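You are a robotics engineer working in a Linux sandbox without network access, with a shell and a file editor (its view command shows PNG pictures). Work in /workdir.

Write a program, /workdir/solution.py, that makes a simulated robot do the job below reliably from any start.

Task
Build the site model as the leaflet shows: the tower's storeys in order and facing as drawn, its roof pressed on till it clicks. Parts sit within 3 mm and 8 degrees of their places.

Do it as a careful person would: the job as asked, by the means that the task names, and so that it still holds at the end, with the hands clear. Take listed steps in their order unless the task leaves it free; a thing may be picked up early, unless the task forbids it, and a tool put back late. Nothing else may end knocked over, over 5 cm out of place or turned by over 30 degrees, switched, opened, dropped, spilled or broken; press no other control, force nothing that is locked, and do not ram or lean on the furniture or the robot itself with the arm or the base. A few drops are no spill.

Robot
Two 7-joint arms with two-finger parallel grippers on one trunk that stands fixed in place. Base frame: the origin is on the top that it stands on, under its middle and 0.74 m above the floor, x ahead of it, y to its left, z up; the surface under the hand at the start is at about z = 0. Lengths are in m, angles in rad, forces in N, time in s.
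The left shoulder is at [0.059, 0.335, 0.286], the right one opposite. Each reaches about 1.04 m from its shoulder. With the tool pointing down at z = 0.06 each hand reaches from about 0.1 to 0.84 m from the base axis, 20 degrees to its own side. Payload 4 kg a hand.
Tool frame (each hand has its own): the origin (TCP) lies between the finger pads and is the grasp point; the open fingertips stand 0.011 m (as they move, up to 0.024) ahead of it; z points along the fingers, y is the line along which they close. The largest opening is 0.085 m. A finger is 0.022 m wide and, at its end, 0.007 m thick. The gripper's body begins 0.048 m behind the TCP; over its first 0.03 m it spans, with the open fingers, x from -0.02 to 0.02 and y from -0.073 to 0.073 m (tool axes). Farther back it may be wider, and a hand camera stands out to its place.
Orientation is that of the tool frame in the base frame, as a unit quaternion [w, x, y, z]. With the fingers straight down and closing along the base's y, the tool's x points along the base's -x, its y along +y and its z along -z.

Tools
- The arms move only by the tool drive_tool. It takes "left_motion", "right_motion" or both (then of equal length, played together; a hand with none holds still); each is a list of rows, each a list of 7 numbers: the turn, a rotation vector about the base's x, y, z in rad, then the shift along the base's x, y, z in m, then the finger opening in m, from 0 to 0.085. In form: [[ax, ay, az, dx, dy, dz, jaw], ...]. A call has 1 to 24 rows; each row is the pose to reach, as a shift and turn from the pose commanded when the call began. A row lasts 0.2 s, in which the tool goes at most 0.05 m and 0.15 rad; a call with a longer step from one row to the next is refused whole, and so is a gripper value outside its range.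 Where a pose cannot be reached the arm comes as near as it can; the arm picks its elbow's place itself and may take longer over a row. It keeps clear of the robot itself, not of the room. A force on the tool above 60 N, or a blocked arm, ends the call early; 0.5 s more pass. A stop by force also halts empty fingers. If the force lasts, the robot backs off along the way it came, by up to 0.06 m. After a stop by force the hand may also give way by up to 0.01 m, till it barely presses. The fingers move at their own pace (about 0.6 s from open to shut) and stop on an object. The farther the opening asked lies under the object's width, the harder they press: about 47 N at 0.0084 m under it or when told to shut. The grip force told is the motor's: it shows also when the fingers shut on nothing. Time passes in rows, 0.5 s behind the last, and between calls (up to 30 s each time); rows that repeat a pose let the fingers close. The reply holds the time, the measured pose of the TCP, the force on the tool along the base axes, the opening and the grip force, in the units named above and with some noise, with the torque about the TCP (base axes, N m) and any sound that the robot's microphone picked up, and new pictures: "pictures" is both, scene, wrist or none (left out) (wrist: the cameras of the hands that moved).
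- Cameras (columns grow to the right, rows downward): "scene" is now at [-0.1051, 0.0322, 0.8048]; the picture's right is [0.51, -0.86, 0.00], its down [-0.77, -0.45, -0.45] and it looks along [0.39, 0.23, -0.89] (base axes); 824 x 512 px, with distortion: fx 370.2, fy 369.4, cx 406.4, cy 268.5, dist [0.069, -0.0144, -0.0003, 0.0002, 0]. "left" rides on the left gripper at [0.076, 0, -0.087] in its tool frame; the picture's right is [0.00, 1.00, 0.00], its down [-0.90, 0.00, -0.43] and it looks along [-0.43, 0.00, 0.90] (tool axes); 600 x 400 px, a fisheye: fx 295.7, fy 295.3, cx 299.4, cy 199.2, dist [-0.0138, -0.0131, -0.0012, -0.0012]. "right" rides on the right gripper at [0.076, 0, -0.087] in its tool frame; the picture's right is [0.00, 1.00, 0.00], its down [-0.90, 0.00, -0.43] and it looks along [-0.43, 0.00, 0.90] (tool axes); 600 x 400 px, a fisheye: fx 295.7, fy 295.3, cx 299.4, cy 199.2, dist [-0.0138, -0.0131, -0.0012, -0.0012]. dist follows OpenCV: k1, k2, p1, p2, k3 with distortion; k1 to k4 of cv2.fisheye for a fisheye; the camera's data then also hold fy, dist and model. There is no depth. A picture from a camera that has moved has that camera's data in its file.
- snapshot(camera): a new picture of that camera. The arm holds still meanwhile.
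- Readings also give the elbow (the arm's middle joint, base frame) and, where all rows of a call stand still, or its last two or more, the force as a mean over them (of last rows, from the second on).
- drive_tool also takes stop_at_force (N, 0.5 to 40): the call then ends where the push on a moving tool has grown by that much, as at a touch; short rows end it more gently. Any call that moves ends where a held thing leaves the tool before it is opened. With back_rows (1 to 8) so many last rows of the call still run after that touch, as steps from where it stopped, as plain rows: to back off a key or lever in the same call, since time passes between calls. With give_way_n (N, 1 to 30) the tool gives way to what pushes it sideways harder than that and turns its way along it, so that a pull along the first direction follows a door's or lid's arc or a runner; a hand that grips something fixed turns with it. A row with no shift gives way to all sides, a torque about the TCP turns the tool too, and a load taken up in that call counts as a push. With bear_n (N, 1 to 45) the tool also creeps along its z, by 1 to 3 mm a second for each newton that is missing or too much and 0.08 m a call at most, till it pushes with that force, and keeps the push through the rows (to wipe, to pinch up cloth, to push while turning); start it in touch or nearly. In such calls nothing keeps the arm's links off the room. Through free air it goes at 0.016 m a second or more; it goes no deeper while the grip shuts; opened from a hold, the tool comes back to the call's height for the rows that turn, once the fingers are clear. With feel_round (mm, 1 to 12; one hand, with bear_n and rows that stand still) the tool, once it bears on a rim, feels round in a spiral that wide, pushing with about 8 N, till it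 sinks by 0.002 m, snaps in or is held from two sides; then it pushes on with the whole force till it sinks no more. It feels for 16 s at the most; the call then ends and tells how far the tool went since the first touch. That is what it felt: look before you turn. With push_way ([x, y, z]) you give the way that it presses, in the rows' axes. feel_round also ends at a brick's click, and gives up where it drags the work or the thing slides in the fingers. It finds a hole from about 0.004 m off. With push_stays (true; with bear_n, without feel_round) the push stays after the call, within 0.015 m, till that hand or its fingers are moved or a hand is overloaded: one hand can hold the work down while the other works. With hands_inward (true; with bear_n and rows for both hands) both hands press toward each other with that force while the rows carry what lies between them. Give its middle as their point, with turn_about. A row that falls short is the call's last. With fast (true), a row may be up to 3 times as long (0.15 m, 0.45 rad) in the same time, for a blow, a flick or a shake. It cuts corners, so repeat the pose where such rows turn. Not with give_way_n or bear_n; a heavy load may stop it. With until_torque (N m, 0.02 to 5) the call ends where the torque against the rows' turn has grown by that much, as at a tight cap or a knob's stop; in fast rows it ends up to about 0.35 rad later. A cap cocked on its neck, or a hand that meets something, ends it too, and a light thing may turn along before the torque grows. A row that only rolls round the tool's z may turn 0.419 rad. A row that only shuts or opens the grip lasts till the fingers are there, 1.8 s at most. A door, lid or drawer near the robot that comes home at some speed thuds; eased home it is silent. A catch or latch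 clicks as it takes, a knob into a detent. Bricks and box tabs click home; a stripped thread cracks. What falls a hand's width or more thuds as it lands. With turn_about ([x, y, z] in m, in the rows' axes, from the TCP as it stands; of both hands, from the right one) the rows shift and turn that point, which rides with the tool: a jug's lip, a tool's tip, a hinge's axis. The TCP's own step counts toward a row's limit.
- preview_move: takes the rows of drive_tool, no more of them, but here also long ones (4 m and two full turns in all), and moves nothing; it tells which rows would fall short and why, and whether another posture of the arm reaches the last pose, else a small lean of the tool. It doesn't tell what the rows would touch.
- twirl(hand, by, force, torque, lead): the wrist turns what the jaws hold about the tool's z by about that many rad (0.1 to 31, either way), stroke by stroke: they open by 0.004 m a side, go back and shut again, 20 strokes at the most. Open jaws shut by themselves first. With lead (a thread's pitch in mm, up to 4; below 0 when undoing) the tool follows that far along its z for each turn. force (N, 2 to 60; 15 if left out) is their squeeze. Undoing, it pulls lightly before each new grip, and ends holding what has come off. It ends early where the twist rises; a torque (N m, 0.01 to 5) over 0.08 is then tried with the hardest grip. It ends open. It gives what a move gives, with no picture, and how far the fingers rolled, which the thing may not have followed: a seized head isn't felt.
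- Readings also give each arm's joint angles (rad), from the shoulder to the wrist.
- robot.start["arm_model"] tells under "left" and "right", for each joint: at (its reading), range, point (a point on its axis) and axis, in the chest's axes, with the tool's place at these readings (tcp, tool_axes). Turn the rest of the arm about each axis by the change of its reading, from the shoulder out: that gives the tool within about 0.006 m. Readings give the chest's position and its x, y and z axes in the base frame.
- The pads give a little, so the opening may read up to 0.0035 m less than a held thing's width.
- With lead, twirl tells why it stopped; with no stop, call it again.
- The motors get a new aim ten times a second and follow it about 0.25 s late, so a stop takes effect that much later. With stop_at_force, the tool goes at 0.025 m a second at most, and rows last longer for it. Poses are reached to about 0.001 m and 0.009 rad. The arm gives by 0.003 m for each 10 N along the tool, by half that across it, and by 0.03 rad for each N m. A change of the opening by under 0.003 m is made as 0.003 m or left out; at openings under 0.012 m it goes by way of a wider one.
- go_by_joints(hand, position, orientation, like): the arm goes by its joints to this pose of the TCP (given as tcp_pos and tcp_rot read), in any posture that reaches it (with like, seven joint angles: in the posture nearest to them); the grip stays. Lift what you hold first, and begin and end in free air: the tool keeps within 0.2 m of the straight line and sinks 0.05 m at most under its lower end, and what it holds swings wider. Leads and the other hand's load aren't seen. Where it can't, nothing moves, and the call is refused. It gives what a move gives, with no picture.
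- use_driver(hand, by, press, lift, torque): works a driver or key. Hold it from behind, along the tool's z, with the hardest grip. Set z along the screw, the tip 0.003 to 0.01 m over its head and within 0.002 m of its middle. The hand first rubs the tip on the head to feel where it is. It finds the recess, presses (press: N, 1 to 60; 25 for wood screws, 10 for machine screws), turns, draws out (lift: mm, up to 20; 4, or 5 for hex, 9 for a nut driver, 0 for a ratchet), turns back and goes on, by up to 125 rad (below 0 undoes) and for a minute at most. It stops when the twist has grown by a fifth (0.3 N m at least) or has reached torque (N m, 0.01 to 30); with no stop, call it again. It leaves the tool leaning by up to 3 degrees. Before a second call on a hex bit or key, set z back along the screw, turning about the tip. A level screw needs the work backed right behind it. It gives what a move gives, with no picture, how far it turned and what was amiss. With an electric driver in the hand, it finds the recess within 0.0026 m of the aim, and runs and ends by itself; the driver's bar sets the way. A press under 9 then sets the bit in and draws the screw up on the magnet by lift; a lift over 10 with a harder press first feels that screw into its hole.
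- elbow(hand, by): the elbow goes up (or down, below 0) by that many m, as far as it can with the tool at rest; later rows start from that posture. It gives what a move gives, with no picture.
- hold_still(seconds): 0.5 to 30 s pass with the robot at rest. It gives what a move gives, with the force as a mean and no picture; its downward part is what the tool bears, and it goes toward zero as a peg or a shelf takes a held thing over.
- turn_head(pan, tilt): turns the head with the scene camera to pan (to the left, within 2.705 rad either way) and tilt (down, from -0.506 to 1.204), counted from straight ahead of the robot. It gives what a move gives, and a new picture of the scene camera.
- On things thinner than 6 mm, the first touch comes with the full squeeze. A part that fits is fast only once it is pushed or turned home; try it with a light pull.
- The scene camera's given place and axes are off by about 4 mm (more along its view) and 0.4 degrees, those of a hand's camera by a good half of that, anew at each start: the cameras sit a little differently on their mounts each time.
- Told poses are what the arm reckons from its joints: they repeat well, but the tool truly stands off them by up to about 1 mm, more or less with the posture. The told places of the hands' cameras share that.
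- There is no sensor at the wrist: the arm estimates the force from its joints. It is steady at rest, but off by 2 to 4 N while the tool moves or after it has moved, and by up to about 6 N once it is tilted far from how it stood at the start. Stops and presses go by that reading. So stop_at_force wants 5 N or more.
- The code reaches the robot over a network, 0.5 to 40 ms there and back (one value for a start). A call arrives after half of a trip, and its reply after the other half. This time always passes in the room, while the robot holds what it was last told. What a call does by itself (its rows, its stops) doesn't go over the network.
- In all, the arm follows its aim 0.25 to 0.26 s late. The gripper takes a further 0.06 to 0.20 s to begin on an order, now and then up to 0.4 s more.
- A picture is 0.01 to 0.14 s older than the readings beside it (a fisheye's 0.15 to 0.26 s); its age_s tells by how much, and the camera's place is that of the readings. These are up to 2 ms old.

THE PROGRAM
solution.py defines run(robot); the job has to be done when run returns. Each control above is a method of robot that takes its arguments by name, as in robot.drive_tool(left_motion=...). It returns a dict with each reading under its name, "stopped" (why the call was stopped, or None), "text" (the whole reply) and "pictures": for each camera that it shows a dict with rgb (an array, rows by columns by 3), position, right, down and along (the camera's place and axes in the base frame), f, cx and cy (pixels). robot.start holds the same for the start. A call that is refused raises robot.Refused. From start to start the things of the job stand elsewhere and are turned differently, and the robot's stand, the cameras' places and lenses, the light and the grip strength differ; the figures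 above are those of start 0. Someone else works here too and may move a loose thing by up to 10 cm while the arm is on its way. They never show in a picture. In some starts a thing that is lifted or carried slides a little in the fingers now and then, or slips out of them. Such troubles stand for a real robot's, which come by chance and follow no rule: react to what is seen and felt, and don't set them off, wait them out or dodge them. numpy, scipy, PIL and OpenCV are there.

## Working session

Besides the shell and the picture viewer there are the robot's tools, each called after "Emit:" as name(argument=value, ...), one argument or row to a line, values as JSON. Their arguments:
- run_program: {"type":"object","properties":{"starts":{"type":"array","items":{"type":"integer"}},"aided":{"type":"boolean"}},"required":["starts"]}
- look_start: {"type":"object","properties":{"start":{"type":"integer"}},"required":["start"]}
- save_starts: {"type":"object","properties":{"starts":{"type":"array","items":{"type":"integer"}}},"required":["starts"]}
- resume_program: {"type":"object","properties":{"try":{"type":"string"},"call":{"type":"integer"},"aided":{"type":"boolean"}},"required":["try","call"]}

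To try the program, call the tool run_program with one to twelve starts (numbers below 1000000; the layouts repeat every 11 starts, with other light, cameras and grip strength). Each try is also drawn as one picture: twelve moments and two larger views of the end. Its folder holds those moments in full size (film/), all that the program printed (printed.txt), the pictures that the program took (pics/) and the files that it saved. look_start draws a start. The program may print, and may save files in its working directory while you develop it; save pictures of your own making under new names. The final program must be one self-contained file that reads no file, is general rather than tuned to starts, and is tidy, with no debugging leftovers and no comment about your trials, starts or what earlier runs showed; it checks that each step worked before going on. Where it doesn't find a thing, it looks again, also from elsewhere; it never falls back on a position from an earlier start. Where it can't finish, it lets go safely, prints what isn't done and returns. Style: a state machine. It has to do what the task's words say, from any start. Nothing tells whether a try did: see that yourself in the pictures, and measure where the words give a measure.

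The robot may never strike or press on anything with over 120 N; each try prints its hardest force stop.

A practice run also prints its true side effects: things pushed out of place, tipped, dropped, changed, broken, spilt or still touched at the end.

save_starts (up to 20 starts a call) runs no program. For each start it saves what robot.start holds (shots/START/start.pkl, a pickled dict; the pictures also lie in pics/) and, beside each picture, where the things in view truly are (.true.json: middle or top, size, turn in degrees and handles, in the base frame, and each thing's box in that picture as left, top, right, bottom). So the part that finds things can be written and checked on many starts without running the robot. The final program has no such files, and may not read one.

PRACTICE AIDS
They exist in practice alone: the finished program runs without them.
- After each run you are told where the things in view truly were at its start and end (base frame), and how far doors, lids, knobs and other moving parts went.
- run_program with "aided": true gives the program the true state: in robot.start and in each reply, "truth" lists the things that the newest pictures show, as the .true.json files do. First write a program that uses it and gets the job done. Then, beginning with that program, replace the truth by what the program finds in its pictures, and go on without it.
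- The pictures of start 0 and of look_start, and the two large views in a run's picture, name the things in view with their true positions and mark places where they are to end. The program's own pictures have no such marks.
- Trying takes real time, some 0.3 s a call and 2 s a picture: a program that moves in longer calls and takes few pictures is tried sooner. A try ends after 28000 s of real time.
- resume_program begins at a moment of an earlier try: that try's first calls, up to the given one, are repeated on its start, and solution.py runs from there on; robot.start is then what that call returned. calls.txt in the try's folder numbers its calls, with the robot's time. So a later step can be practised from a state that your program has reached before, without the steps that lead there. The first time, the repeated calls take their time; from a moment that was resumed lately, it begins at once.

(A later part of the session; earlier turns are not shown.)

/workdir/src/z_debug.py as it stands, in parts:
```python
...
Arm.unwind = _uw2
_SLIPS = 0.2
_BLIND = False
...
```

View /workdir/v/b.png

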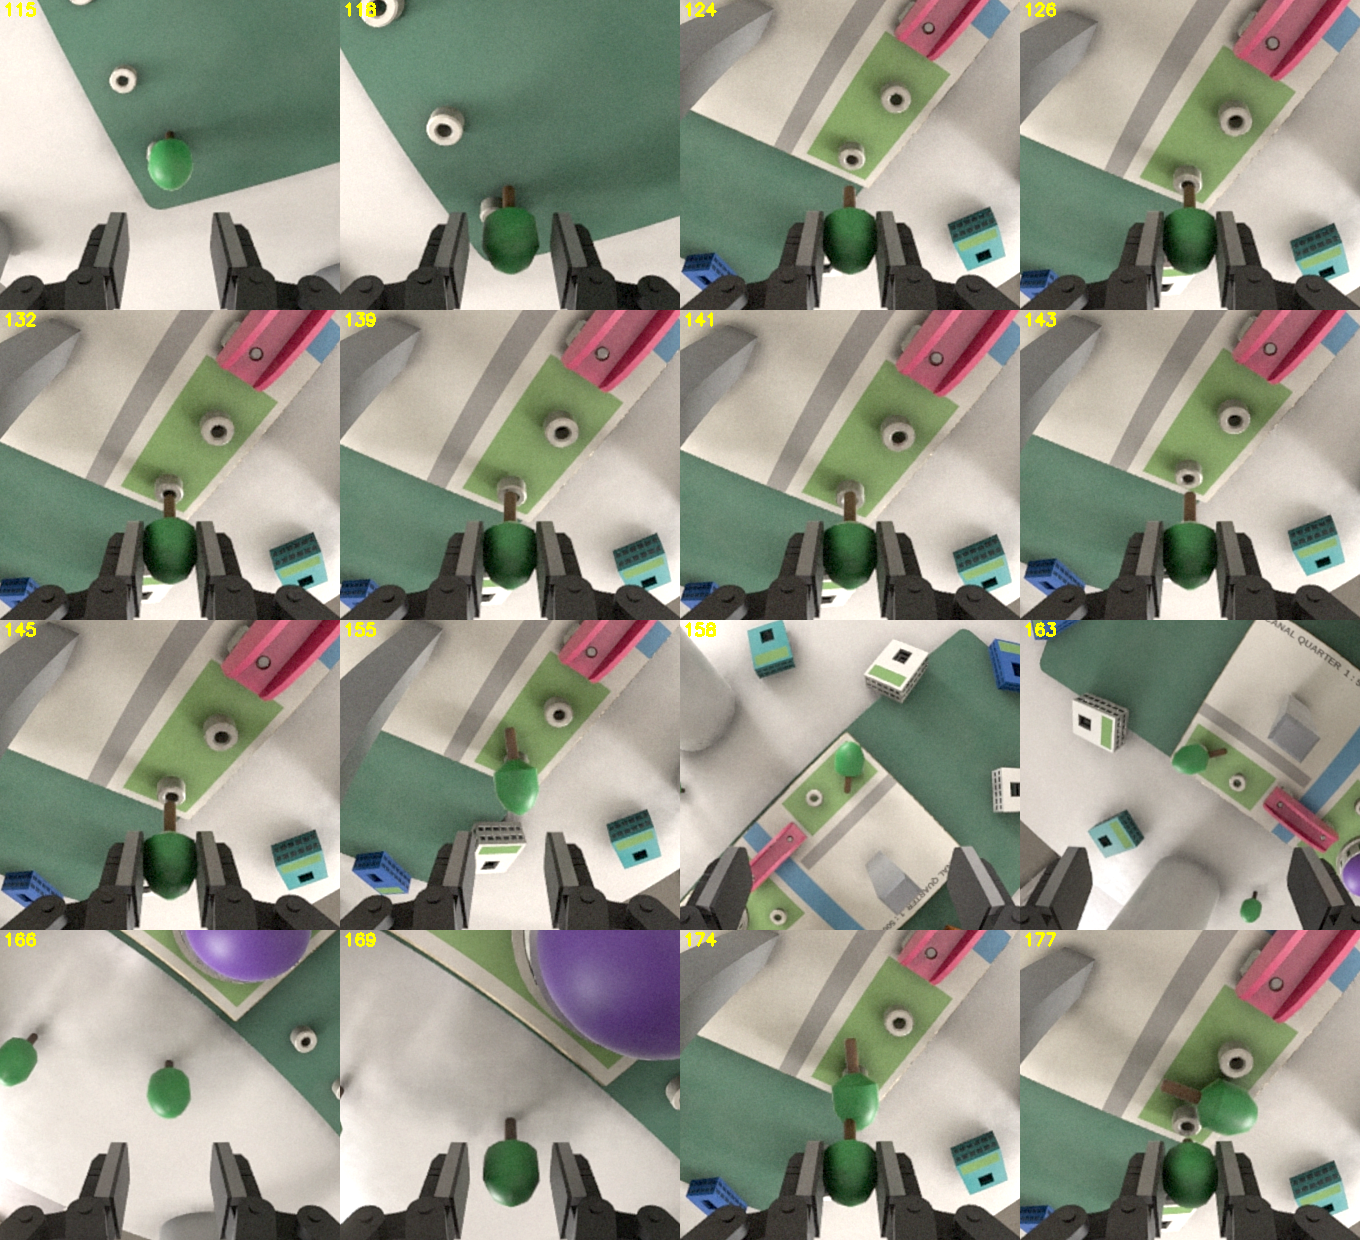

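View /workdir/v/a.png

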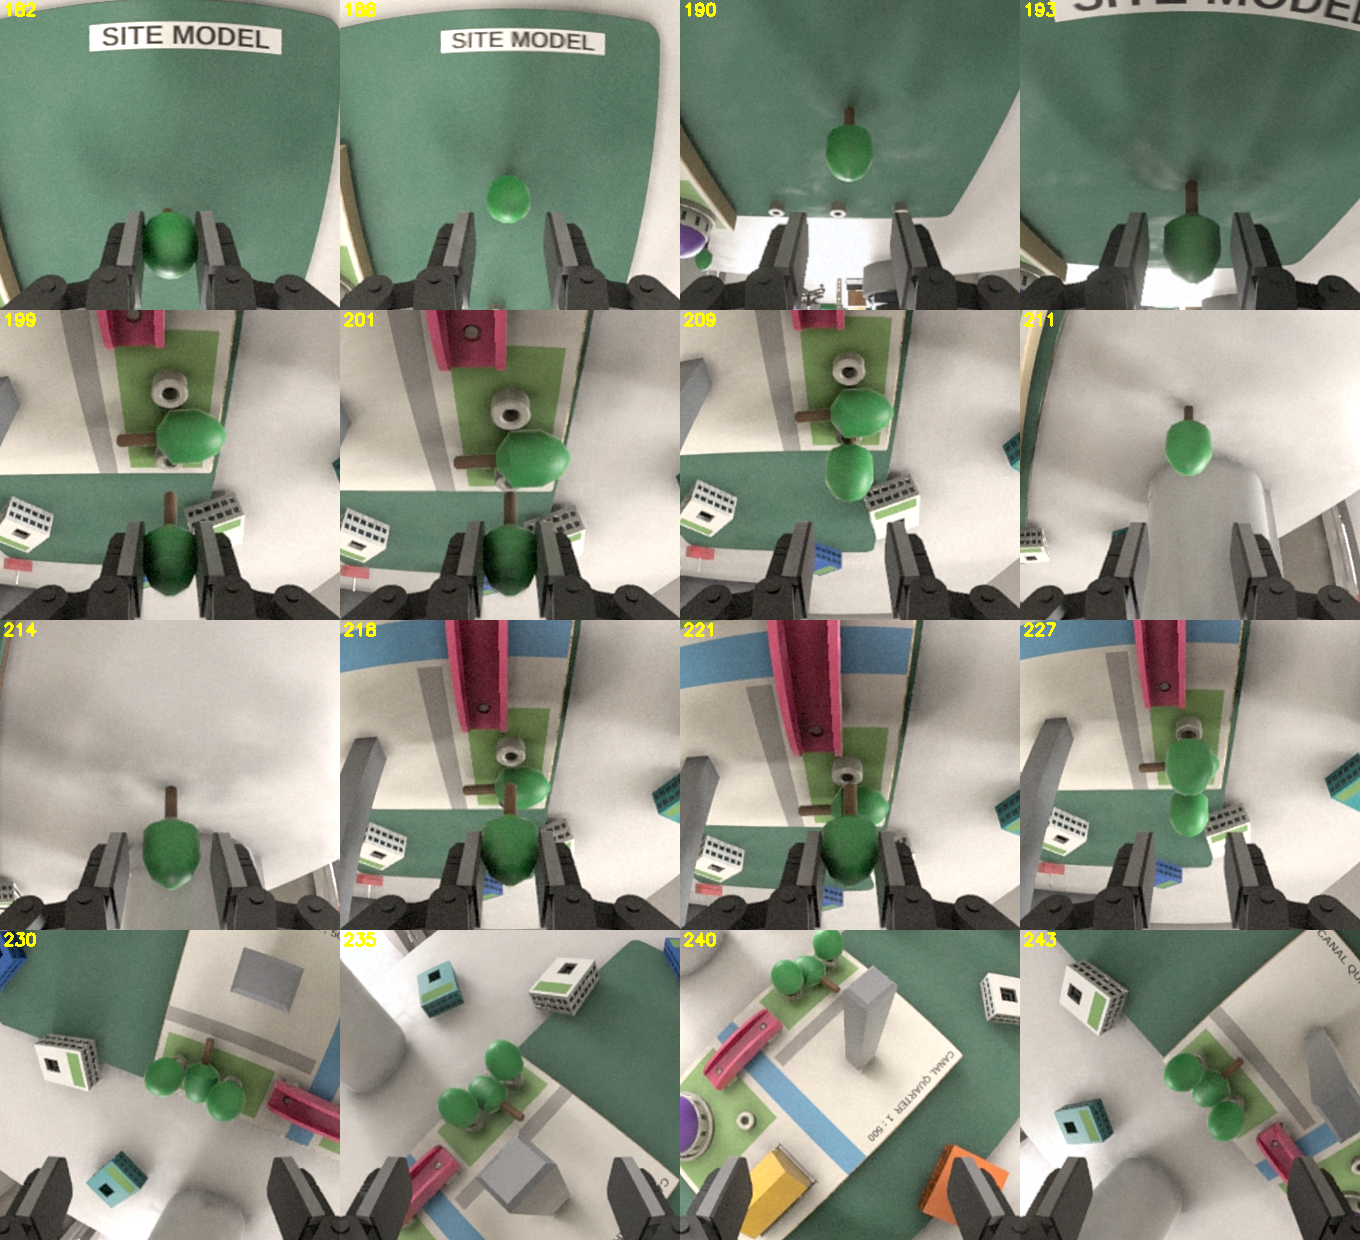

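```bash
cd /workdir && sed -i 's/^_SLIPS = 0.2/_SLIPS = 0/' src/z_debug.py && sh dev/mk.sh && sed -n 158,240p src/l_crew.py && sed -n 272,340p src/l_crew.py && cat src/h_plan.py
```

```text
2395 solution.py
        for view in views:
            view.remount(arm.mount)
        return views

    def picks(self, arm, thing, gap):
        """For each grip what it costs this arm to take the thing by it, and from which twin of its pose."""
        here = arm.chain.solve(arm.tool[None])[0]
        cost, twins = grip_costs(self.room(arm, thing), thing.kind, thing.estimate.pose, gap, here=here)
        return cost + thing.kind.grips[2] + self.SWITCH * (arm is not self.arm), twins

    def plan(self, things, places, gap):
        """The best move toward filling the hardest of the places, by way of a regrip if need be; or None."""
        kind, plate = things[0].kind, self.site.bench.plate.pose
        puts, moves = {place: {} for place in places}, {place: [] for place in places}
        for arm in (self.arm, self.other(self.arm)):
            room, picks = self.room(arm, *things), [self.picks(arm, thing, gap) for thing in things]
            for place in places:
                cost, goals = grip_costs(room, kind, plate @ place.pose, RELEASE_GAP, max(HOVER, place.entry + 0.02))
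                put = cost + view_costs(kind)
                puts[place][arm] = put + kind.grips[2]
                for thing, (pick, twins) in zip(things, picks):
                    total = pick + put
                    k = np.argmin(total)
                    moves[place].append(Move(thing, arm, k, twins[k], gap, place, place.pose @ goals[k], total[k]))
            best = max((cheapest(moves[place]) for place in places), key=lambda move: move.cost)
            if best.cost < 3.5:
                break
        if best.cost > 6 and np.isfinite(list(puts[best.place].values())).any():
            best = cheapest([best] + [move for thing in things for move in self.regrips(thing, gap, puts[best.place])])
        return best if np.isfinite(best.cost) else None

    def clearing(self, things, places):
        """A move that takes a loose part away from beside the things or their places; or None."""
        site, plate = self.site, self.site.bench.plate.pose
        needed = [site.middle_of(thing) for thing in things] + [(plate @ place.pose)[:3, 3] for place in places]
        away = {other: np.linalg.norm(site.middle_of(other) - needed, axis=1).min()
                for other in site.loose() if other not in things}
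        for other in sorted(away, key=away.get):
            if away[other] < 0.12:
                move = cheapest(self.regrips(other, RELEASE_GAP, {}))
                if np.isfinite(move.cost):
                    return move
        return None

    def nudges(self, thing):
        """Ways to push a thing that no grip fits out into the open: each a cost, an arm, and two tool poses."""
        kind, pose = thing.kind, thing.estimate.pose
        if any(np.isfinite(self.picks(arm, thing, RELEASE_GAP)[0]).any() for arm in self.arms):
            return
        bulk = (pose @ kind.blocks.poses[0])[:3, 3]
        axes = pointing_down(np.arange(0, 360, 20), (-45, -30, 0, 30), (-25, 0, 25))[0]
        tools, widths = frame(axes @ Z * (MM - fingertip(SHUT)), axes), np.full(len(axes), SHUT)
        for arm, way in product(self.arms, turn(np.arange(0, 360, 15)[:, None] * DEG * Z) @ X):
            room, end = self.room(arm, thing, closer=5 * MM), bulk + STROKE * way + 0.02 * Z
            path = shifted(pose, np.linspace(0, STROKE, 6)[:, None] * way + 4 * MM * Z)
            gaps = clearance(kind.blocks, path, room.small + room.large)
            if gaps.min() < min(gaps[0], 2 * MM) - 2.5 * MM:
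                continue
            free = Blocks.rod(end, end, 0).gaps(room.small[2:] + room.large, 0.06)[0]
            behind = ((bulk - carry(pose, kind.shape.corners)) @ way).max() + 0.02
            for aside in np.arange(-9, 10, 3) * MM:
                stops = frame(bulk + aside * np.cross(Z, way) + np.linspace(-behind, STROKE / 2, 6)[:, None] * way)
                costs = holding_costs(self.room(arm, closer=5 * MM), stops[:1], tools, widths, 0)[0]
                live = np.isfinite(costs)
                costs[live] += holding_costs(room, stops[1:], tools[live], widths[live], 0).max(0)
                k = np.argmin(costs)
                if np.isfinite(costs[k]):
                    yield costs[k] + 400 * abs(aside) - 200 * free, arm, stops[0] @ tools[k], stops[-1] @ tools[k]

    def pressing(self, roof):
        """An arm, and a tool pose in the roof's frame that sets its fingertips on both sides of the mast."""
        axes, _, pitch, _ = pointing_down(np.arange(0, 360, 90), np.arange(-32, 33, 8))
        edges = 11 * MM * np.sign(pitch)[:, None] * X + fingertip(STRADDLE) * Z
        tools = frame(ROOF_TOP * MM * Z - np.einsum('nij,nj->ni', axes, edges), axes)
        pose = self.site.pose_of(roof)
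        for arm in (self.arm, self.other(self.arm)):
            costs = holding_costs(self.room(arm, roof), pose[None], tools, np.full(len(tools), STRADDLE), 0)[0]
            costs += 0.15 * np.abs(arm.chain.solve(pose @ tools)[0] - arm.angles).max(1)
            if np.isfinite(costs.min()):
                return arm, tools[np.argmin(costs)]
        raise Trouble('there is no way to press the roof')

    def regrips(self, thing, gap, puts):
        if not (thing.holder or thing.estimate.upright):
            rests.append(thing.estimate.pose[:3, :3])
        return np.concatenate([kind.lying(bearings @ rest, *spot) for rest in (np.eye(3), *rests)])


# ------------------------------------------------------------------ choosing a grip

STEEPEST = 62 * DEG  # the most that a hand leans
FINGER_GAP, RELEASE_GAP = 6.5 * MM, 3.5 * MM  # between each finger and the part, to take it and to let it go
SQUEEZE = 7 * MM  # how far under a part's width the fingers are told to close
HOVER = 0.05  # the height from which a part is approached
STRADDLE = 0.013  # the opening with which the fingertips pass the roof's mast
SHUT, STROKE = 0.004, 0.05  # the opening with which a wedged part is pushed, and how far


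def opened(width, gap):
    return min(WIDEST, width + 2 * gap)


def pointing_down(yaws, pitches, rolls=(0,)):
    """Tool axes for all pairings of these angles (degrees) off straight down, and the three angles of each (rad)."""
    yaw, pitch, roll = box(yaws, pitches, rolls).T * DEG
    return turn(yaw[:, None] * Z) @ turn(pitch[:, None] * Y) @ turn((roll + np.pi)[:, None] * X), yaw, pitch, roll


def holding_costs(room, poses, grips, widths, gap, rise=HOVER):
    """What it costs to hold a part at each pose by each grip, to open the fingers there by the gap and to rise."""
    tools = poses[:, None] @ grips
    costs = np.full(tools.shape[:2], np.inf)
    usable = (-tools[..., 2, 2] > np.cos(STEEPEST)) & (np.abs(tools[..., 2, 1]) < 0.55)
    for width in np.unique(widths):
        chosen = usable & (widths == width)
        if not chosen.any():
            continue
        low, shut = tools[chosen], hand_blocks(width)
        hand = shut[:1] + shut[2:3] + hand_blocks(opened(width, gap))
        slack, room_left = room.check(low, hand, 1.5 * MM)[1:]
        for height in np.linspace(rise, 0, int(rise / 0.055) + 2)[:-1]:
            live = room_left > 1.5 * MM
            if live.any():
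                above = room.check(shifted(low[live], Z * height), hand, 1.5 * MM)
                slack[live], room_left[live] = np.minimum((slack[live], room_left[live]), above[1:])
        cost = (np.arccos(np.clip(-low[:, 2, 2], -1, 1)) ** 2 + 1.5 * ramp(slack, 0.2, 0) + room.wariness(low)
                + 3 * ramp(room_left, 4 * MM, 1.5 * MM) + 1.2 * ramp(room_left, 15 * MM, 3 * MM))
        costs[chosen] = np.where(room_left > 1.5 * MM, cost, np.inf)
    return costs


def grip_costs(room, kind, pose, gap, rise=HOVER, here=None):
    """For each grip: its cost at the best of the pose's twins, and which twin that is."""
    twins = pose @ kind.twins
    costs = holding_costs(room, twins, *kind.grips[:2], gap, rise)
    usable = np.isfinite(costs)
    if here is not None and usable.any():
        costs[usable] += 0.15 * np.abs(room.chain.solve((twins[:, None] @ kind.grips[0])[usable])[0] - here).max(1)
    return costs.min(0), kind.twins[costs.argmin(0)]


def stage_costs(room, kind, stages, other_end, gap):
    """For each stage and grip: the cost of holding the part there, added to the grip's cost at its other end."""
    costs = np.full((len(stages), len(other_end)), np.inf)
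    ways = np.c_[kind.grips[0][:, :3, 1:3].reshape(-1, 6).round(2), kind.grips[1]]
    bins = np.unique(ways, axis=0, return_inverse=True)[1].ravel()
    order = np.lexsort((other_end, bins))
    rank = np.arange(len(order)) - np.searchsorted(bins[order], bins[order])
    rows = order[(rank < 6) & np.isfinite(other_end[order])]
    if len(rows):
        costs[:, rows] = holding_costs(room, stages, kind.grips[0][rows], kind.grips[1][rows], gap) + other_end[rows]
    return costs


def view_costs(kind):
    """How badly each grip lets the hand's camera see the part's foot."""
    grips = kind.grips[0]
    slant = np.arccos(unit(carry(grips, CAMERA) - kind.shape.middle)[:, 2])
    if kind.least_view:
        return np.where(slant > kind.least_view, ramp(slant, kind.least_view + 0.2, kind.least_view), np.inf)
    return 1.5 * ramp(slant, 60 * DEG, 90 * DEG)
```

Emit:
run_program(
  starts=[51008],
  aided=true,
)

```text
start 51008: the program ran to its end; ended at 469 s after 279 calls; force stops 0; side effects: none; picture: runs/044_start51008/film.png
truly, at the start (base frame, m): orange storey block middle [0.446, 0.342, 0.019], turned 109.0 degrees; white storey block middle [0.191, 0.508, 0.018], turned -79.0 degrees; teal storey block middle [0.07, 0.437, 0.011], turned -29.0 degrees; white storey block middle [0.369, 0.511, 0.019], turned 45.0 degrees; blue storey block middle [0.273, 0.623, 0.019], turned 136.0 degrees; market hall middle [0.471, 0.235, 0.023], turned -12.0 degrees; planetarium dome middle [0.42, -0.044, 0.026], turned -154.0 degrees; foot bridge middle [0.457, 0.11, 0.015], turned -37.0 degrees; model tree middle [0.236, 0.034, 0.032], turned -139.0 degrees; model tree middle [0.115, 0.259, 0.024], turned 105.0 degrees; model tree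 middle [0.153, 0.178, 0.024], turned 4.0 degrees; tower roof middle [0.436, 0.639, 0.023], turned 133.0 degrees; site model leaflet middle [0.622, 0.075, 0.133], turned -90.0 degrees; site plate middle [0.286, 0.3, 0.077], turned -90.0 degrees; model kit board middle [0.323, 0.3, 0.009], turned -90.0 degrees
truly, at the end (base frame, m): orange storey block middle [0.308, 0.357, 0.04], turned 90.0 degrees; white storey block middle [0.308, 0.346, 0.062], turned -90.0 degrees; teal storey block middle [0.308, 0.368, 0.084], turned 90.0 degrees; white storey block middle [0.308, 0.346, 0.106], turned -91.0 degrees; blue storey block middle [0.308, 0.369, 0.128], turned 90.0 degrees; market hall middle [0.332, 0.234, 0.048], turned 90.0 degrees; planetarium dome middle [0.243, 0.216, 0.05], turned 120.0 degrees; foot bridge middle [0.241, 0.296, 0.048], turned 90.0 degrees; model tree middle [0.23, 0.401, 0.053], turned 91.0 degrees; model tree middle [0.23, 0.359, 0.053], turned 61.0 degrees; model tree middle [0.281, 0.261, 0.053], turned 35.0 degrees; tower roof middle [0.308, 0.357, 0.157], turned 90.0 degrees
The model is built.
```

```bash
cd /workdir && cat src/c_view.py src/d_fit.py; cat dev/dv.py; grep -n "CAMERA" src/*.py | head
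```

```text
# ------------------------------------------------------------------ pictures

# Hue in degrees, its leeway, and the least saturation of each paint.
PAINTS = {'orange': (20, 10, 0.45), 'yellow': (43, 10, 0.45), 'lime': (97, 17, 0.2), 'green': (130, 14, 0.38),
          'board': (153, 15, 0.2), 'teal': (183, 14, 0.35), 'river': (205, 10, 0.25), 'blue': (223, 14, 0.35),
          'purple': (263, 20, 0.25), 'pink': (343, 9, 0.4), 'red': (359, 9, 0.4), 'brown': (22, 18, 0.22)}


def ramp(value, low, high):
    return np.clip((value - low) / (high - low), 0, 1)


class View:
    """One picture with its camera; mount is how the camera truly sits, against the pose that it tells."""

    def __init__(self, picture, mount=np.eye(4), hand=None):
        self.lens = picture
        axes = np.array([picture['right'], picture['down'], picture['along']]).T
        self.told = frame(picture['position'], Rotation.from_matrix(axes).as_matrix())
        self.remount(mount)
        self.rgb = np.asarray(picture['rgb'], np.float32)[..., :3] / 255
        self.blockers = [hand] if hand else []
        self._balance()

    def remount(self, mount):
        self.pose = self.told @ mount
        self.eye = self.pose[:3, 3]
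        self.maps = {}

    def _balance(self):
        """Take the colour cast from the bright, nearly grey pixels."""
        pixels = cv2.blur(self.rgb, (3, 3))[::4, ::4].reshape(-1, 3)
        top, least = pixels.max(1), pixels.min(1)
        grey = (least > 0.7 * top) & (top > 0.5 * np.percentile(top, 97)) & (top < 0.97)
        white = np.median(pixels[grey], axis=0) if grey.sum() > 100 else np.full(3, 0.7)
        self.white = float(white.mean())
        smooth = cv2.GaussianBlur(self.rgb * (self.white / white).astype(np.float32), (0, 0), 0.9)
        self.hue, self.saturation, self.value = cv2.split(cv2.cvtColor(smooth, cv2.COLOR_RGB2HSV))
        self.light = smooth.mean(2) / self.white

    def project(self, points, widest=1.0):
        """The pixels at which points appear; far outside the picture for those that the lens does not take in."""
        local = (np.asarray(points) - self.eye) @ self.pose[:3, :3]
        k = self.lens['dist']
        if self.lens['model'] == 'fisheye':
            off = np.hypot(local[..., 0], local[..., 1]) + 1e-12
            angle = np.arctan2(off, local[..., 2])
            scale = angle * np.polyval([k[3], k[2], k[1], k[0], 1], angle ** 2) / off
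            x, y, seen = local[..., 0] * scale, local[..., 1] * scale, angle < widest
        else:
            depth = np.maximum(local[..., 2], 1e-6)
            x, y = local[..., 0] / depth, local[..., 1] / depth
            r2 = np.minimum(x * x + y * y, 4)
            scale = np.polyval([k[4], k[1], k[0], 1], r2)
            x, y, seen = (x * scale + 2 * k[2] * x * y + k[3] * (r2 + 2 * x * x),
                          y * scale + 2 * k[3] * x * y + k[2] * (r2 + 2 * y * y), r2 < 2.5)
        pixels = np.stack([self.lens['f'] * x + self.lens['cx'], self.lens['fy'] * y + self.lens['cy']], -1)
        return np.where(seen[..., None], pixels, -1e4).astype(np.float32)

    def inside(self, pixels, border=3):
        rows, columns = self.hue.shape
        return ((pixels > border) & (pixels < (columns - 1 - border, rows - 1 - border))).all(-1)

    @staticmethod
    def read(image, pixels, mode=cv2.INTER_LINEAR):
        flat = np.ascontiguousarray(pixels, np.float32).reshape(-1, 2)
        sheet = np.resize(flat, (len(flat) // 512 + 1, 512, 2))
        values = cv2.remap(image, sheet, None, mode).reshape(-1, *image.shape[2:])
        return values[:len(flat)].reshape(pixels.shape[:-1] + image.shape[2:])

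    def paint(self, colour):
        """For each pixel, from 0 to 1, how much it looks like that colour."""
        if colour not in self.maps:
            if colour in PAINTS:
                hue, leeway, least = PAINTS[colour]
                off = np.abs((self.hue - hue + 180) % 360 - 180)
                image = (ramp(off, 1.4 * leeway, 0.7 * leeway) * ramp(self.saturation, 0.7 * least, 1.1 * least)
                         * ramp(self.value, 0.04, 0.1))
            elif colour == 'white':
                image = ramp(self.saturation, 0.35, 0.2) * ramp(self.light, 0.25, 0.45)
            elif colour == 'grey':
                image = ramp(self.saturation, 0.3, 0.15) * ramp(self.light, 1.0, 0.8)
            else:
                image = ramp(self.light / (cv2.blur(self.light, (21, 21)) + 0.02), 0.85, 0.6)
            self.maps[colour] = image.astype(np.float32)
        return self.maps[colour]

    def free(self):
        """1 where the picture shows the room, 0 where it shows the hand."""
        if 'free' not in self.maps:
            mask = np.ones(self.hue.shape, np.float32)
            for shape, pose in self.blockers:
                for hull in shape.hulls:
                    pixels = self.project(carry(pose, hull.points[hull.vertices]), widest=1.6)
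                    pixels = pixels[pixels[:, 0] > -5e3]
                    if len(pixels) > 2:
                        cv2.fillConvexPoly(mask, cv2.convexHull(pixels.astype(np.int32)), 0)
            self.maps['free'] = cv2.erode(mask, np.ones((5, 5)))
        return self.maps['free']

    def evidence(self, colour):
        """For each pixel, how much it speaks for (above 0) or against a surface of that colour lying there."""
        if (colour, 'evidence') not in self.maps:
            gain, doubt = {'white': (0.75, 0.6), 'grey': (0.5, 0.4), 'dark': (1.4, 0.3), 'hole': (1.2, 0.2),
                           'brown': (1.2, 0.3), 'lime': (3, 1)}.get(colour, (2, 1))
            self.maps[colour, 'evidence'] = (gain * self.paint(colour) - doubt) * self.free()
        return self.maps[colour, 'evidence']

    def blocked(self, points, others=()):
        """Which points lie behind the hand or behind the other bodies, given as (shape, pose)."""
        hidden = np.zeros(len(points), bool)
        for shape, pose in [*self.blockers, *others]:
            back = inverse(pose)
            eye, local = carry(back, self.eye), carry(back, points)
            near = np.linalg.norm(np.cross(unit(local - eye), shape.middle - eye), axis=1) < shape.radius
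            if near.any():
                hidden[near] |= shape.hides(eye, local[near])
        return hidden


# ------------------------------------------------------------------ fitting shapes to pictures

class Outline:
    """The edges of a shape that a view should show: where they lie and which way is across them."""

    def __init__(self, view, shape, pose, others=()):
        axes = pose[:3, :3]
        eye = carry(inverse(pose), view.eye)
        ray = unit(shape.edge_at - eye)
        facing = -np.einsum('nkj,nj->nk', shape.edge_faces, ray)
        rim = (facing[:, 0] > 0) != (facing[:, 1] > 0)
        keep = rim | ((shape.edge_kind != Shape.SMOOTH) & (facing.min(1) > 0.2))
        keep[keep] = view.inside(view.project(carry(pose, shape.edge_at[keep])), 5)
        keep[keep] = ~shape.hides(eye, shape.edge_at[keep] + 0.4 * MM * shape.edge_out[keep])
        square = np.cross(shape.edge_way, ray)
        across = np.where((shape.edge_kind == Shape.SMOOTH)[:, None],
                          shape.edge_out - ray * (shape.edge_out * ray).sum(1, keepdims=True),
                          square * np.sign((square * shape.edge_out).sum(1, keepdims=True) + 1e-12))
        across = unit(across) @ axes.T
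        points = carry(pose, shape.edge_at)
        pixel = np.linalg.norm(points - view.eye, axis=1) / view.lens['f']
        for side in (-2, 2):
            keep[keep] = ~view.blocked((points + side * pixel[:, None] * across)[keep], others)
        self.points, self.across, self.pixel = points[keep], across[keep], pixel[keep]
        self.colour, self.rim, self.mark = shape.edge_colour[keep], rim[keep], shape.edge_kind[keep] == Shape.MARK
        self.weight = np.minimum(1, (shape.edge_length * np.linalg.norm(square, axis=1) / pixel)[keep] / 5)
        self.weight[~self.rim & ~self.mark] *= 0.5
        self.slope = np.c_[self.across, np.cross(self.points - pose[:3, 3], self.across)] / self.pixel[:, None]

    def measure(self, view, leeway):
        """For each edge point: how many pixels outward its edge truly is, how sure that is, which side is lighter."""
        start = view.project(self.points)
        way = view.project(self.points + self.across * self.pixel[:, None]) - start
        way[np.abs(way) > 5] = 0
        reach = np.ceil(2.2 * leeway.max()) + 3
        steps = np.arange(-reach, reach + 0.1, 0.5)
        track = start[:, None] + steps[:, None] * way[:, None]
        beside = way[:, None, ::-1] * (1, -1)
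        line = sum(view.read(view.rgb, track + k * beside, cv2.INTER_CUBIC) for k in (-1.2, 0, 1.2)) / (3 * view.white)
        change = line[:, 6:-2] - line[:, 2:-6]
        rise = np.linalg.norm(change, axis=2)
        strength = np.maximum(rise / (0.25 + line[:, 4:-4].mean(2)) - 0.03, 0)
        trust = strength / (strength + 0.12) * self._likeness(view, track, change.sum(2))
        trust *= view.inside(track[:, 4:-4], 2)
        peak = (rise >= np.roll(rise, 1, 1)) & (rise > np.roll(rise, -1, 1))
        peak[:, [0, -1]] = False
        best = np.argmax(peak * trust * np.exp(-0.5 * (steps[4:-4] / leeway[:, None]) ** 2), axis=1)
        rows, best = np.arange(len(best)), np.clip(best, 1, rise.shape[1] - 2)
        before, top, after = rise[rows, best - 1], rise[rows, best], rise[rows, best + 1]
        vertex = 0.25 * (before - after) / np.minimum(before - 2 * top + after, -1e-9)
        offset = steps[4:-4][best] + np.clip(vertex, -0.3, 0.3)
        brighter = np.tanh(4 * change[rows, best].mean(1) / (line[rows, best + 4].mean(1) + 0.1))
        return offset, (peak * trust)[rows, best], brighter

    def _likeness(self, view, track, brightening):
        """How well the colours on the two sides of each spot suit the edge that is sought."""
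        like = np.ones_like(brightening)
        shade = 0.5 * ramp(view.read(view.light, track[:, :-8]), 0.3, 0.15) * (brightening > 0)
        for colour in set(self.colour):
            rows = self.colour == colour
            if colour in ('dark', 'hole'):
                like[rows] = np.where(brightening[rows] > 0, 1, 0.3 * (colour == 'hole'))
                continue
            paint = view.read(view.paint(colour), track[rows])
            inner, outer = paint[:, :-8], paint[:, 8:]
            if colour in ('white', 'grey'):
                like[rows] = 0.1 + 0.9 * inner
            else:
                border = (self.rim | self.mark)[rows, None]
                like[rows] = 0.08 + 0.92 * np.maximum(inner, shade[rows]) * np.where(border, 1 - 0.75 * outer, outer)
        return like


class Estimate:
    """A pose with its covariance, and how well the pictures bear it out.

    support is how much edge was found where it should be, and match its share of all that should be seen.
    agreed and colour tell the same of the colours, once the estimate has been rated.
    """

    def __init__(self, pose, cov, match=0.0, support=0.0):
        self.pose, self.cov, self.match, self.support = pose, cov, match, support
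        self.agreed = self.colour = 0.0

    @property
    def upright(self):
        return self.pose[2, 2] > 0.85

    def moved(self, change):
        """The same estimate, told in another frame."""
        both = np.kron(np.eye(2), change[:3, :3])
        return Estimate(change @ self.pose, both @ self.cov @ both.T, self.match, self.support)

    def loosened(self, cov):
        return Estimate(self.pose, self.cov + cov, self.match, self.support)


def fit(views, shape, prior, others=()):
    """Refine a pose on the edges that the views show, allowing for light that bleeds over into darker areas."""
    known = np.zeros((7, 7))
    known[:6, :6], known[6, 6] = np.linalg.inv(prior.cov), 1 / 0.3 ** 2
    pose, bleed = prior.pose, 0.0
    for narrowing in (1, 0.7, 0.45, 0.3, 0.15, 0):
        found = []
        for view in views:
            edges = Outline(view, shape, pose, others)
            if edges.weight.sum() > 2:
                doubt = np.sqrt(np.einsum('ni,ij,nj->n', edges.slope, prior.cov, edges.slope))
                leeway = np.maximum(np.minimum(doubt, 12) * narrowing, 1.2)
                offset, trust, brighter = edges.measure(view, leeway)
                found.append((offset, trust, leeway, edges.weight, np.c_[edges.slope, -brighter]))
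        if not found:
            return Estimate(prior.pose, prior.cov)
        offset, trust, leeway, length, slope = map(np.concatenate, zip(*found))
        step, pull = np.r_[np.zeros(6), bleed], known @ np.r_[difference(prior.pose, pose), 0]
        for scale in (1.0, 0.7, 0.5, 0.4):
            weight = length * trust / (1 + ((offset - slope @ step) / (scale * leeway)) ** 2) / (0.6 * leeway) ** 2
            total = known + slope.T @ (slope * weight[:, None])
            step = np.linalg.solve(total, slope.T @ (weight * offset) + pull)
        pose, bleed = nudged(pose, step[:6]), step[6]
    support = (length * ramp(trust, 0.1, 0.4) * ramp(np.abs(offset - slope @ step), 1.5, 0.7)).sum()
    return Estimate(pose, np.linalg.inv(total)[:6, :6], support / length.sum(), support)


def fill(views, shape, poses):
    """For each pose, how well the colours of the shape's visible faces agree with the views, and could at best."""
    stride = slice(None, None, max(1, len(shape.skin_at) // 500))
    at, normals, colours = shape.skin_at[stride], shape.skin_normal[stride], shape.skin_colour[stride]
    agreed, best = np.zeros(len(poses)), np.zeros(len(poses))
    for view in views:
        facing = np.maximum(unit(carry(inverse(poses), view.eye) - shape.middle) @ normals.T, 0)
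        for colour in set(colours):
            rows, columns = np.nonzero(facing * (colours == colour) > 0.1)
            pixels = view.project(carry(poses, at[colours == colour])[rows, np.cumsum(colours == colour)[columns] - 1])
            worth = {'white': 0.15, 'grey': 0.1, 'dark': 0.5, 'hole': 0.5, 'lime': 2}.get(colour, 1)
            agreed += np.bincount(rows, facing[rows, columns] * view.read(view.evidence(colour), pixels), len(poses))
            best += worth * np.bincount(rows, facing[rows, columns] * view.read(view.free(), pixels), len(poses))
    return agreed, best


def calibrate(views, estimates):
    """How the hand's camera truly sits on its mount, and the plate's pose, from several fits of the plate."""
    seen = [inverse(view.pose) @ estimate.pose for view, estimate in zip(views, estimates)]
    weights = [np.linalg.cholesky(np.linalg.inv(estimate.cov + spread(0.4, 0.1))).T for estimate in estimates]
    first = estimates[0].pose

    def misfit(x):
        mount, plate = nudged(np.eye(4), x[:6]), nudged(first, x[6:])
        errors = [w @ difference(view.told @ mount @ pose, plate) for view, pose, w in zip(views, seen, weights)]
        return np.concatenate([*errors, x[:3] / (3 * MM), x[3:6] / (0.35 * DEG), plate[:2, 2] / (0.1 * DEG),
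                               [(plate[2, 3] - PLATE_TOP) / (0.6 * MM)]])

    best = least_squares(misfit, np.zeros(12), x_scale=MM, loss='soft_l1', f_scale=2).x
    return nudged(np.eye(4), best[:6]), nudged(first, best[6:])
import sys,glob,pickle,json,time
def build(pat='[a-y]_*.py'):
    return ''.join(open(f).read() for f in sorted(glob.glob('/workdir/src/'+pat)))
exec(compile(build(),'/workdir/all.py','exec'))
open('/workdir/all.py','w').write(build())
np.set_printoptions(precision=2,suppress=True,linewidth=170)
def wr(n,im): cv2.imwrite('/workdir/v/'+n+'.png',np.ascontiguousarray(np.clip(im,0,255).astype(np.uint8)[:,:,::-1]))
def tile(ims,n):
    H=max(i.shape[0] for i in ims);W=max(i.shape[1] for i in ims)
    ims=[np.pad(i,((0,H-i.shape[0]),(0,W-i.shape[1]),(0,0))) for i in ims]; ims+=[ims[0]*0]*(-len(ims)%n)
    return np.vstack([np.hstack(ims[k:k+n]) for k in range(0,len(ims),n)])
def qR(q): return Rotation.from_quat([q[1],q[2],q[3],q[0]]).as_matrix()
def overlay(v,P,size=400,col=None,pad=12,gain=None,extra=None,text=''):
    u=v.project(P); ok=v.inside(u,0)
    if not ok.any(): return np.zeros((size,size,3),np.uint8)
    lo=u[ok].min(0)-pad; hi=u[ok].max(0)+pad; c=(lo+hi)/2; z=size/(hi-lo).max()
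    M=np.array([[z,0,size/2-z*c[0]],[0,z,size/2-z*c[1]]])
    im=cv2.warpAffine(v.rgb,M,(size,size),flags=cv2.INTER_CUBIC)
    g=gain or min(2.2,0.95/max(0.2,np.percentile(im,98)))
    im=np.clip(im*255*g,0,255).astype(np.uint8)
    for k,p in enumerate(u@M[:,:2].T+M[:,2]):
        if ok[k]: cv2.circle(im,(int(p[0]*16),int(p[1]*16)),14,(255,0,255) if col is None else tuple(int(x) for x in col[k]),-1,cv2.LINE_AA,4)
    cv2.putText(im,text,(3,13),0,0.45,(255,255,0),1)
    return im
KEY={'orange storey block':'orange','white storey block':'white','teal storey block':'teal','blue storey block':'blue','market hall':'hall','planetarium dome':'dome','foot bridge':'bridge','model tree':'tree','tower roof':'roof'}
def shapes():
    return dict(orange=storey_shape('orange',58,0,False),white=storey_shape('white',42,-11.05,True),teal=storey_shape('teal',42,-11.05,True),blue=storey_shape('blue',42,-11.05,True),hall=hall_shape(),dome=dome_shape(),bridge=bridge_shape(),tree=tree_shape(),roof=roof_shape(),plate=plate_shape())
def tpose(t):
    if t['name']=='site plate': return frame([*t['centre'][:2],0.0293],turn(Z*(t["yaw"]+90)*DEG))
    return frame(np.array(t['centre'])-Z*t['size'][2]/2,turn(Z*t['yaw']*DEG))
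def showfit(v,shape,r,size=400,text='',others=()):
    e=Outline(v,shape,r.pose,others)
    if len(e.points)<3: return np.zeros((size,size,3),np.uint8)
    miss,trust,_=e.measure(v,np.full(len(e.points),1.2))
    col=np.where((trust<0.15)[:,None],[120,120,120],np.where((np.abs(miss)<0.7)[:,None],[0,255,0],np.where((miss>0)[:,None],[255,0,255],[0,200,255])))
    return overlay(v,e.points,size,col,text=text+' m%.2f s%d'%(r.match,r.support))
def sd(r): return np.sqrt(np.diag(r.cov))*np.r_[1e3,1e3,1e3,57.3,57.3,57.3]
def dd(a,b): return difference(a,b)*np.r_[1e3,1e3,1e3,57.3,57.3,57.3]
CAMF=frame(CAMERA,np.array([[0,1,0],[-0.9028,0,-0.43],[-0.43,0,0.9028]]).T) if 'CAMERA' in dir() else None
def wire(v,B,im,col=(255,255,0)):
    c=box((-1,1),(-1,1),(-1,1))
    for p,h,r in zip(B.poses,B.halves,B.radii):
        P=carry(p,c*(h+r*0.8))
        for i in range(8):
            for j in range(i):
                if bin(i^j).count('1')==1:
                    u=v.project(np.linspace(P[i],P[j],8)); u=u[u[:,0]>-999]
                    if len(u)>1: cv2.polylines(im,[(u*16).astype(np.int32)],False,col,1,cv2.LINE_AA,4)
    return im

NAME={'orange storey block':'orange storey','white storey block':'white storey','teal storey block':'teal storey','blue storey block':'blue storey','market hall':'hall','planetarium dome':'dome','foot bridge':'bridge','model tree':'tree','tower roof':'roof'}
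def layout(s):
    T={}
    for c in ('scene','left','right'):
        for t in json.load(open(f'/workdir/shots/{s}/pics/000_{c}.true.json'))['things']: T[(t['name'],tuple(t['centre']))]=t
    return list(T.values())
src/e_hand.py:83:CAMERA = np.array([0.076, 0, -0.087])
src/h_plan.py:72:    slant = np.arccos(unit(carry(grips, CAMERA) - kind.shape.middle)[:, 2])
src/l_crew.py:117:        tools = frame(point - distance * sight - axes @ CAMERA, axes)
```

```bash
cd /workdir && grep -n "green" -A7 runs/044_start51008/debug.txt | cut -c1-150 | sed -n 10,50p; sed -n 76,132p runs/043_start51008/calls.txt | awk '{printf "%s:%s:%s  ", $1,$2,substr($4,1,5)} END {print ""}'; sed -n 1,70p src/f_parts.py
```

```text
17-[ 42.0] choose (cpu 0.4) >>> yellow left cost 3.2 w36 tilt -15 direct at [471. 235.  23.] up 0.99
--
45:[157.0] choose (cpu 8.7) >>> green right cost 1.3 w24 tilt 15 direct at [236.  34.  33.] up 1.00
46-[157.0] reach (cpu 0.2) m0.87 c0.83 q [ 1.1  0.7 -0.1  1.7  0.1  1.1  0. ]
47-    #27 confirm True [0.45 0.29 0.54 0.59 1.17 0.57] m0.85 c0.64
48-[168.7] grip (cpu 0.2) opening 24.0 force 30
49-[175.3] carry_over (cpu 0.1)  q [ 1.3  1.1  0.3  0.6 -0.5  1.2 -2.1]
50-    feel 6: True [-0.2   0.81 10.43 -0.21 -0.28 -0.08] F [0.5, 0.0, 3.7]
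51-    feel 8: True [-1.3   0.31 10.73  0.28  0.09  0.03] F [0.0, 0.3, 0.3]
52-    feel 6: True [ 0.4   0.52 10.03 -0.03  0.11 -0.1 ] F [-0.5, -1.8, 2.0]
--
56:    #32 in place green: True off [ 0.22  0.1  -0.52 -0.32 -0.42 -0.  ] m0.91 s28
57:[203.1] choose (cpu 6.0) >>> green right cost 0.9 w24 tilt 22 direct at [153. 178.  25.] up 1.00
58-[203.1] reach (cpu 0.3) m0.87 c0.60 q [ 1.1  0.7  0.   1.7 -0.6  0.8 -1.3]
59-    #34 confirm True [ 0.36 -0.27  0.26  0.05  0.34  0.06] m0.69 c0.48
60-[211.9] grip (cpu 0.1) opening 24.0 force 30
61-[218.4] carry_over (cpu 0.1)  q [ 1.   1.1 -0.   0.7 -0.3  1.5 -1. ]
62-    feel 6: True [-0.49  0.33 -0.47 -0.13  0.09 -0.13] F [0.7, -0.5, 2.2]
63:    #37 in place green: True off [-0.    0.25 -0.58  0.37  0.93 -0.12] m0.76 s25
64:[231.4] choose (cpu 1.9) >>> green right cost 1.4 w24 tilt 29 direct at [115. 258.  24.] up 1.00
65-[231.4] reach (cpu 0.4) m0.84 c0.65 q [ 1.2  0.7 -0.1  1.6 -0.7  0.7 -1.4]
66-    #39 confirm True [-0.47  0.25 -0.08 -0.06  0.37  1.9 ] m0.76 c0.60
67-[236.6] grip (cpu 0.2) opening 24.0 force 30
68-[243.6] carry_over (cpu 0.1)  q [ 1.4  0.8  0.3  1.4 -0.8  0.5 -2.2]
69-    feel 6: True [ 0.36  0.05 -0.38 -0.09  0.12 -0.07] F [-0.8, -0.5, 2.7]
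70:    #42 in place green: True off [ 0.17  0.01 -0.23 -0.03 -0.74 -0.03] m0.83 s29
71-[256.1] choose (cpu 0.8) >>> orange right cost 3.7 w58 tilt 22 direct at [446. 342.  19.] up 1.00
72-[256.1] reach (cpu 1.2) m0.76 c1.00 q [ 1.   1.2  0.3  0.7 -0.6  1.2 -1.9]
73-    #44 confirm True [-0.07 -2.44 -1.29 -2.53 -0.67 -0.45] m0.38 c0.85
74-[261.3] grip (cpu 0.2) opening 58.0 force 30
75-[268.7] carry_over (cpu 0.1)  q [ 1.3  0.8  0.4  1.1 -0.6  0.9 -2.4]
76-    feel 6: False [ -0.24  -0.43 105.7   -0.05  -0.2    0.05] F [0.4, -0.4, 1.9]
77-    feel 8: True [ 0.56 -0.23  0.1   0.03 -0.08 -0.1 ] F [-0.2, 0.9, 1.9]
--
131:    #75 in place green: True off [ 0.02  0.17  0.14  0.43  0.87 -0.07] m0.93 s11
132:    #75 in place green: True off [-0.03 -0.    0.03 -0.6  -1.49  0.01] m0.82 s13
133:    #75 in place green: True off [-0.01 -0.13 -0.11 -1.66 -0.33 -0.03] m0.93 s14
134-    #75 in place red: True off [-0.12  0.17 -0.29  0.36 -0.06  0.32] m0.93 s42
135-[461.8] inspect (cpu 2.7) 
136-[463.5] retreat (cpu 0.0) 
137-The model is built.
76:129.8:snaps  77:131.7:drive  78:133.2:drive  79:136.6:drive  80:139.9:drive  81:139.9:snaps  82:141.4:drive  83:141.4:snaps  84:142.9:drive  85:143.0:snaps  86:144.0:drive  87:146.1:drive  88:147.2:drive  89:148.9:drive  90:148.9:snaps  91:159.6:drive  92:159.6:snaps  93:160.7:drive  94:163.0:drive  95:163.0:snaps  96:164.7:drive  97:166.2:drive  98:169.6:drive  99:172.5:drive  100:172.5:snaps  101:174.0:drive  102:174.0:snaps  103:175.1:drive  104:176.6:drive  105:178.2:drive  106:179.1:drive  107:179.1:snaps  108:180.2:drive  109:181.8:drive  110:183.5:drive  111:200.7:drive  112:201.7:drive  113:201.7:snaps  114:203.3:drive  115:203.4:snaps  116:205.1:drive  117:205.1:snaps  118:206.6:drive  119:206.6:snaps  120:208.4:drive  121:210.0:drive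  122:211.6:drive  123:224.7:drive  124:225.4:drive  125:226.5:drive  126:228.2:drive  127:228.2:snaps  128:232.7:drive  129:236.2:drive  130:236.2:snaps  131:237.6:elbow  132:239.9:drive  


# ------------------------------------------------------------------ kinds of parts and the leaflet

class Kind:
    """What is known of one kind of part; measures in mm, origin in the middle of its underside.

    sides: for each way to pinch it, the direction in which the fingers close and the height at which that line cuts
    the upright, the width, and of the face that is touched its half length and its low and high edge.
    turns: in how many turns about its upright it looks the same. rests: what may point up once it has toppled.
    least_view: from how far off its upright (degrees) the camera sees its foot. steady: whether it can stand aslant.
    """

    def __init__(self, colour, shape, blocks, sides, turns, rests, least_view=0, steady=True):
        self.colour, self.shape, self.blocks, self.sides = colour, shape, blocks, sides
        self.twins = frame(axes=turn(np.arange(turns)[:, None] * Z * 2 * np.pi / turns))
        self.rests = [Rotation.align_vectors([Z], [up])[0].as_matrix() for up in [Z, *rests]]
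        self.least_view, self.steady = least_view * DEG, steady

    def lying(self, axes, x, y, floor):
        """The pose (or poses) in which the part, turned so, has its middle over x, y and rests on the floor."""
        middle = axes @ self.shape.middle
        lowest = (axes[..., 2, :] @ self.shape.corners.T).min(-1)
        return frame(np.stack(np.broadcast_arrays(x - middle[..., 0], y - middle[..., 1], floor - lowest), -1), axes)

    @cached_property
    def grips(self):
        """All sound ways to hold the part: tool poses in its frame, widths, and costs."""
        found = []
        for way, level, width, half, low, high in self.sides:
            face = box(np.linspace(-half, half, 2 * int(half / 2) + 1), (0,), np.linspace(low, high, 9)) * MM
            reach = max(0.7 * half, 7)
            spots = box(np.linspace(-reach, reach, 5), (0,), np.linspace(low + 4, high + 2, 6))[:, None] * MM
            pitches = turn(np.arange(0, 360, 7.5)[:, None] * DEG * Y)
            axes = np.concatenate([pitches, pitches @ turn(Z * np.pi)])
            spots = np.where(axes[:, 2:, 2] > 0.1, spots * (1, 1, -1) + (low + high) * MM * Z, spots)
            tools = frame(spots - axes[:, :, 2] * (fingertip(width * MM) - 10 * MM), axes).reshape(-1, 4, 4)
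            on_pad = (carry(inverse(tools), face) - Z * fingertip(width * MM)) / MM
            touch = (np.abs(on_pad[..., 0]) < 9.5) & (on_pad[..., 2] < -1.5) & (on_pad[..., 2] > -34)
            if half:
                firmness = touch.mean(1) * 2 * half * (high - low) / 260
            else:
                firmness = touch.mean(1) * (high - low) / 9
            middle = touch @ face / np.maximum(touch.sum(1), 1)[:, None]
            cost = 3 * np.maximum(0, 1 - firmness) + np.abs(middle[:, 0]) / (25 * MM)
            tools = frame(level * MM * Z, Rotation.align_vectors([way], [Y])[0].as_matrix()) @ tools
            keep = (firmness > 0.45) | (touch.mean(1) > 0.4)
            hand = hand_blocks((width + 5) * MM)[:4] + hand_blocks(width * MM)[4:]
            keep[keep] = clearance(hand, tools[keep], self.blocks) > 2 * MM
            found.append((tools[keep], np.full(keep.sum(), width * MM), cost[keep]))
        return [np.concatenate(column) for column in zip(*found)]


def make_kinds():
    """The kit's kinds of parts, by name."""
    def storey(colour, width=42, hole=-11.05, terrace=True):
        return Kind(colour, storey_shape(colour, width, hole, terrace),
                    Blocks.of((-29, 29), (-width / 2, width / 2), (0, 22)),
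                    [(Y, 0, width, 28, 1, 21), (X, 0, 58, width / 2 - 1, 1, 21),
                     (Z, 11, 22, 28, 1 - width / 2, width / 2 - 1)],
                    1 if terrace else 2, [X, -X, Y, -Y, -Z])

    return {
        'hall': Kind('yellow', hall_shape(),
                     Blocks.of((-29, 29), (-18, 18), (0, 23)) + Blocks.of((-29, 29), (-14, 14), (9, 37), 8),
                     [(Y, 0, 36, 28, 1, 22), (X, 0, 58, 14, 1, 26)], 2, [X, Y, (0, 14, -18)]),
        'dome': Kind('purple', dome_shape(),
                     Blocks.of((-25, 25), (-25, 25), (-9, 41), 25) + Blocks.of((-19, 19), (-19, 19), (0, 20)),
                     [(Y, 0, 50, 0, 1, 20)], 12, [X, (1, 0, -1), -Z]),
        'bridge': Kind('pink', bridge_shape(), Blocks.of((-35, 35), (-9, 9), (0, 17)),
```

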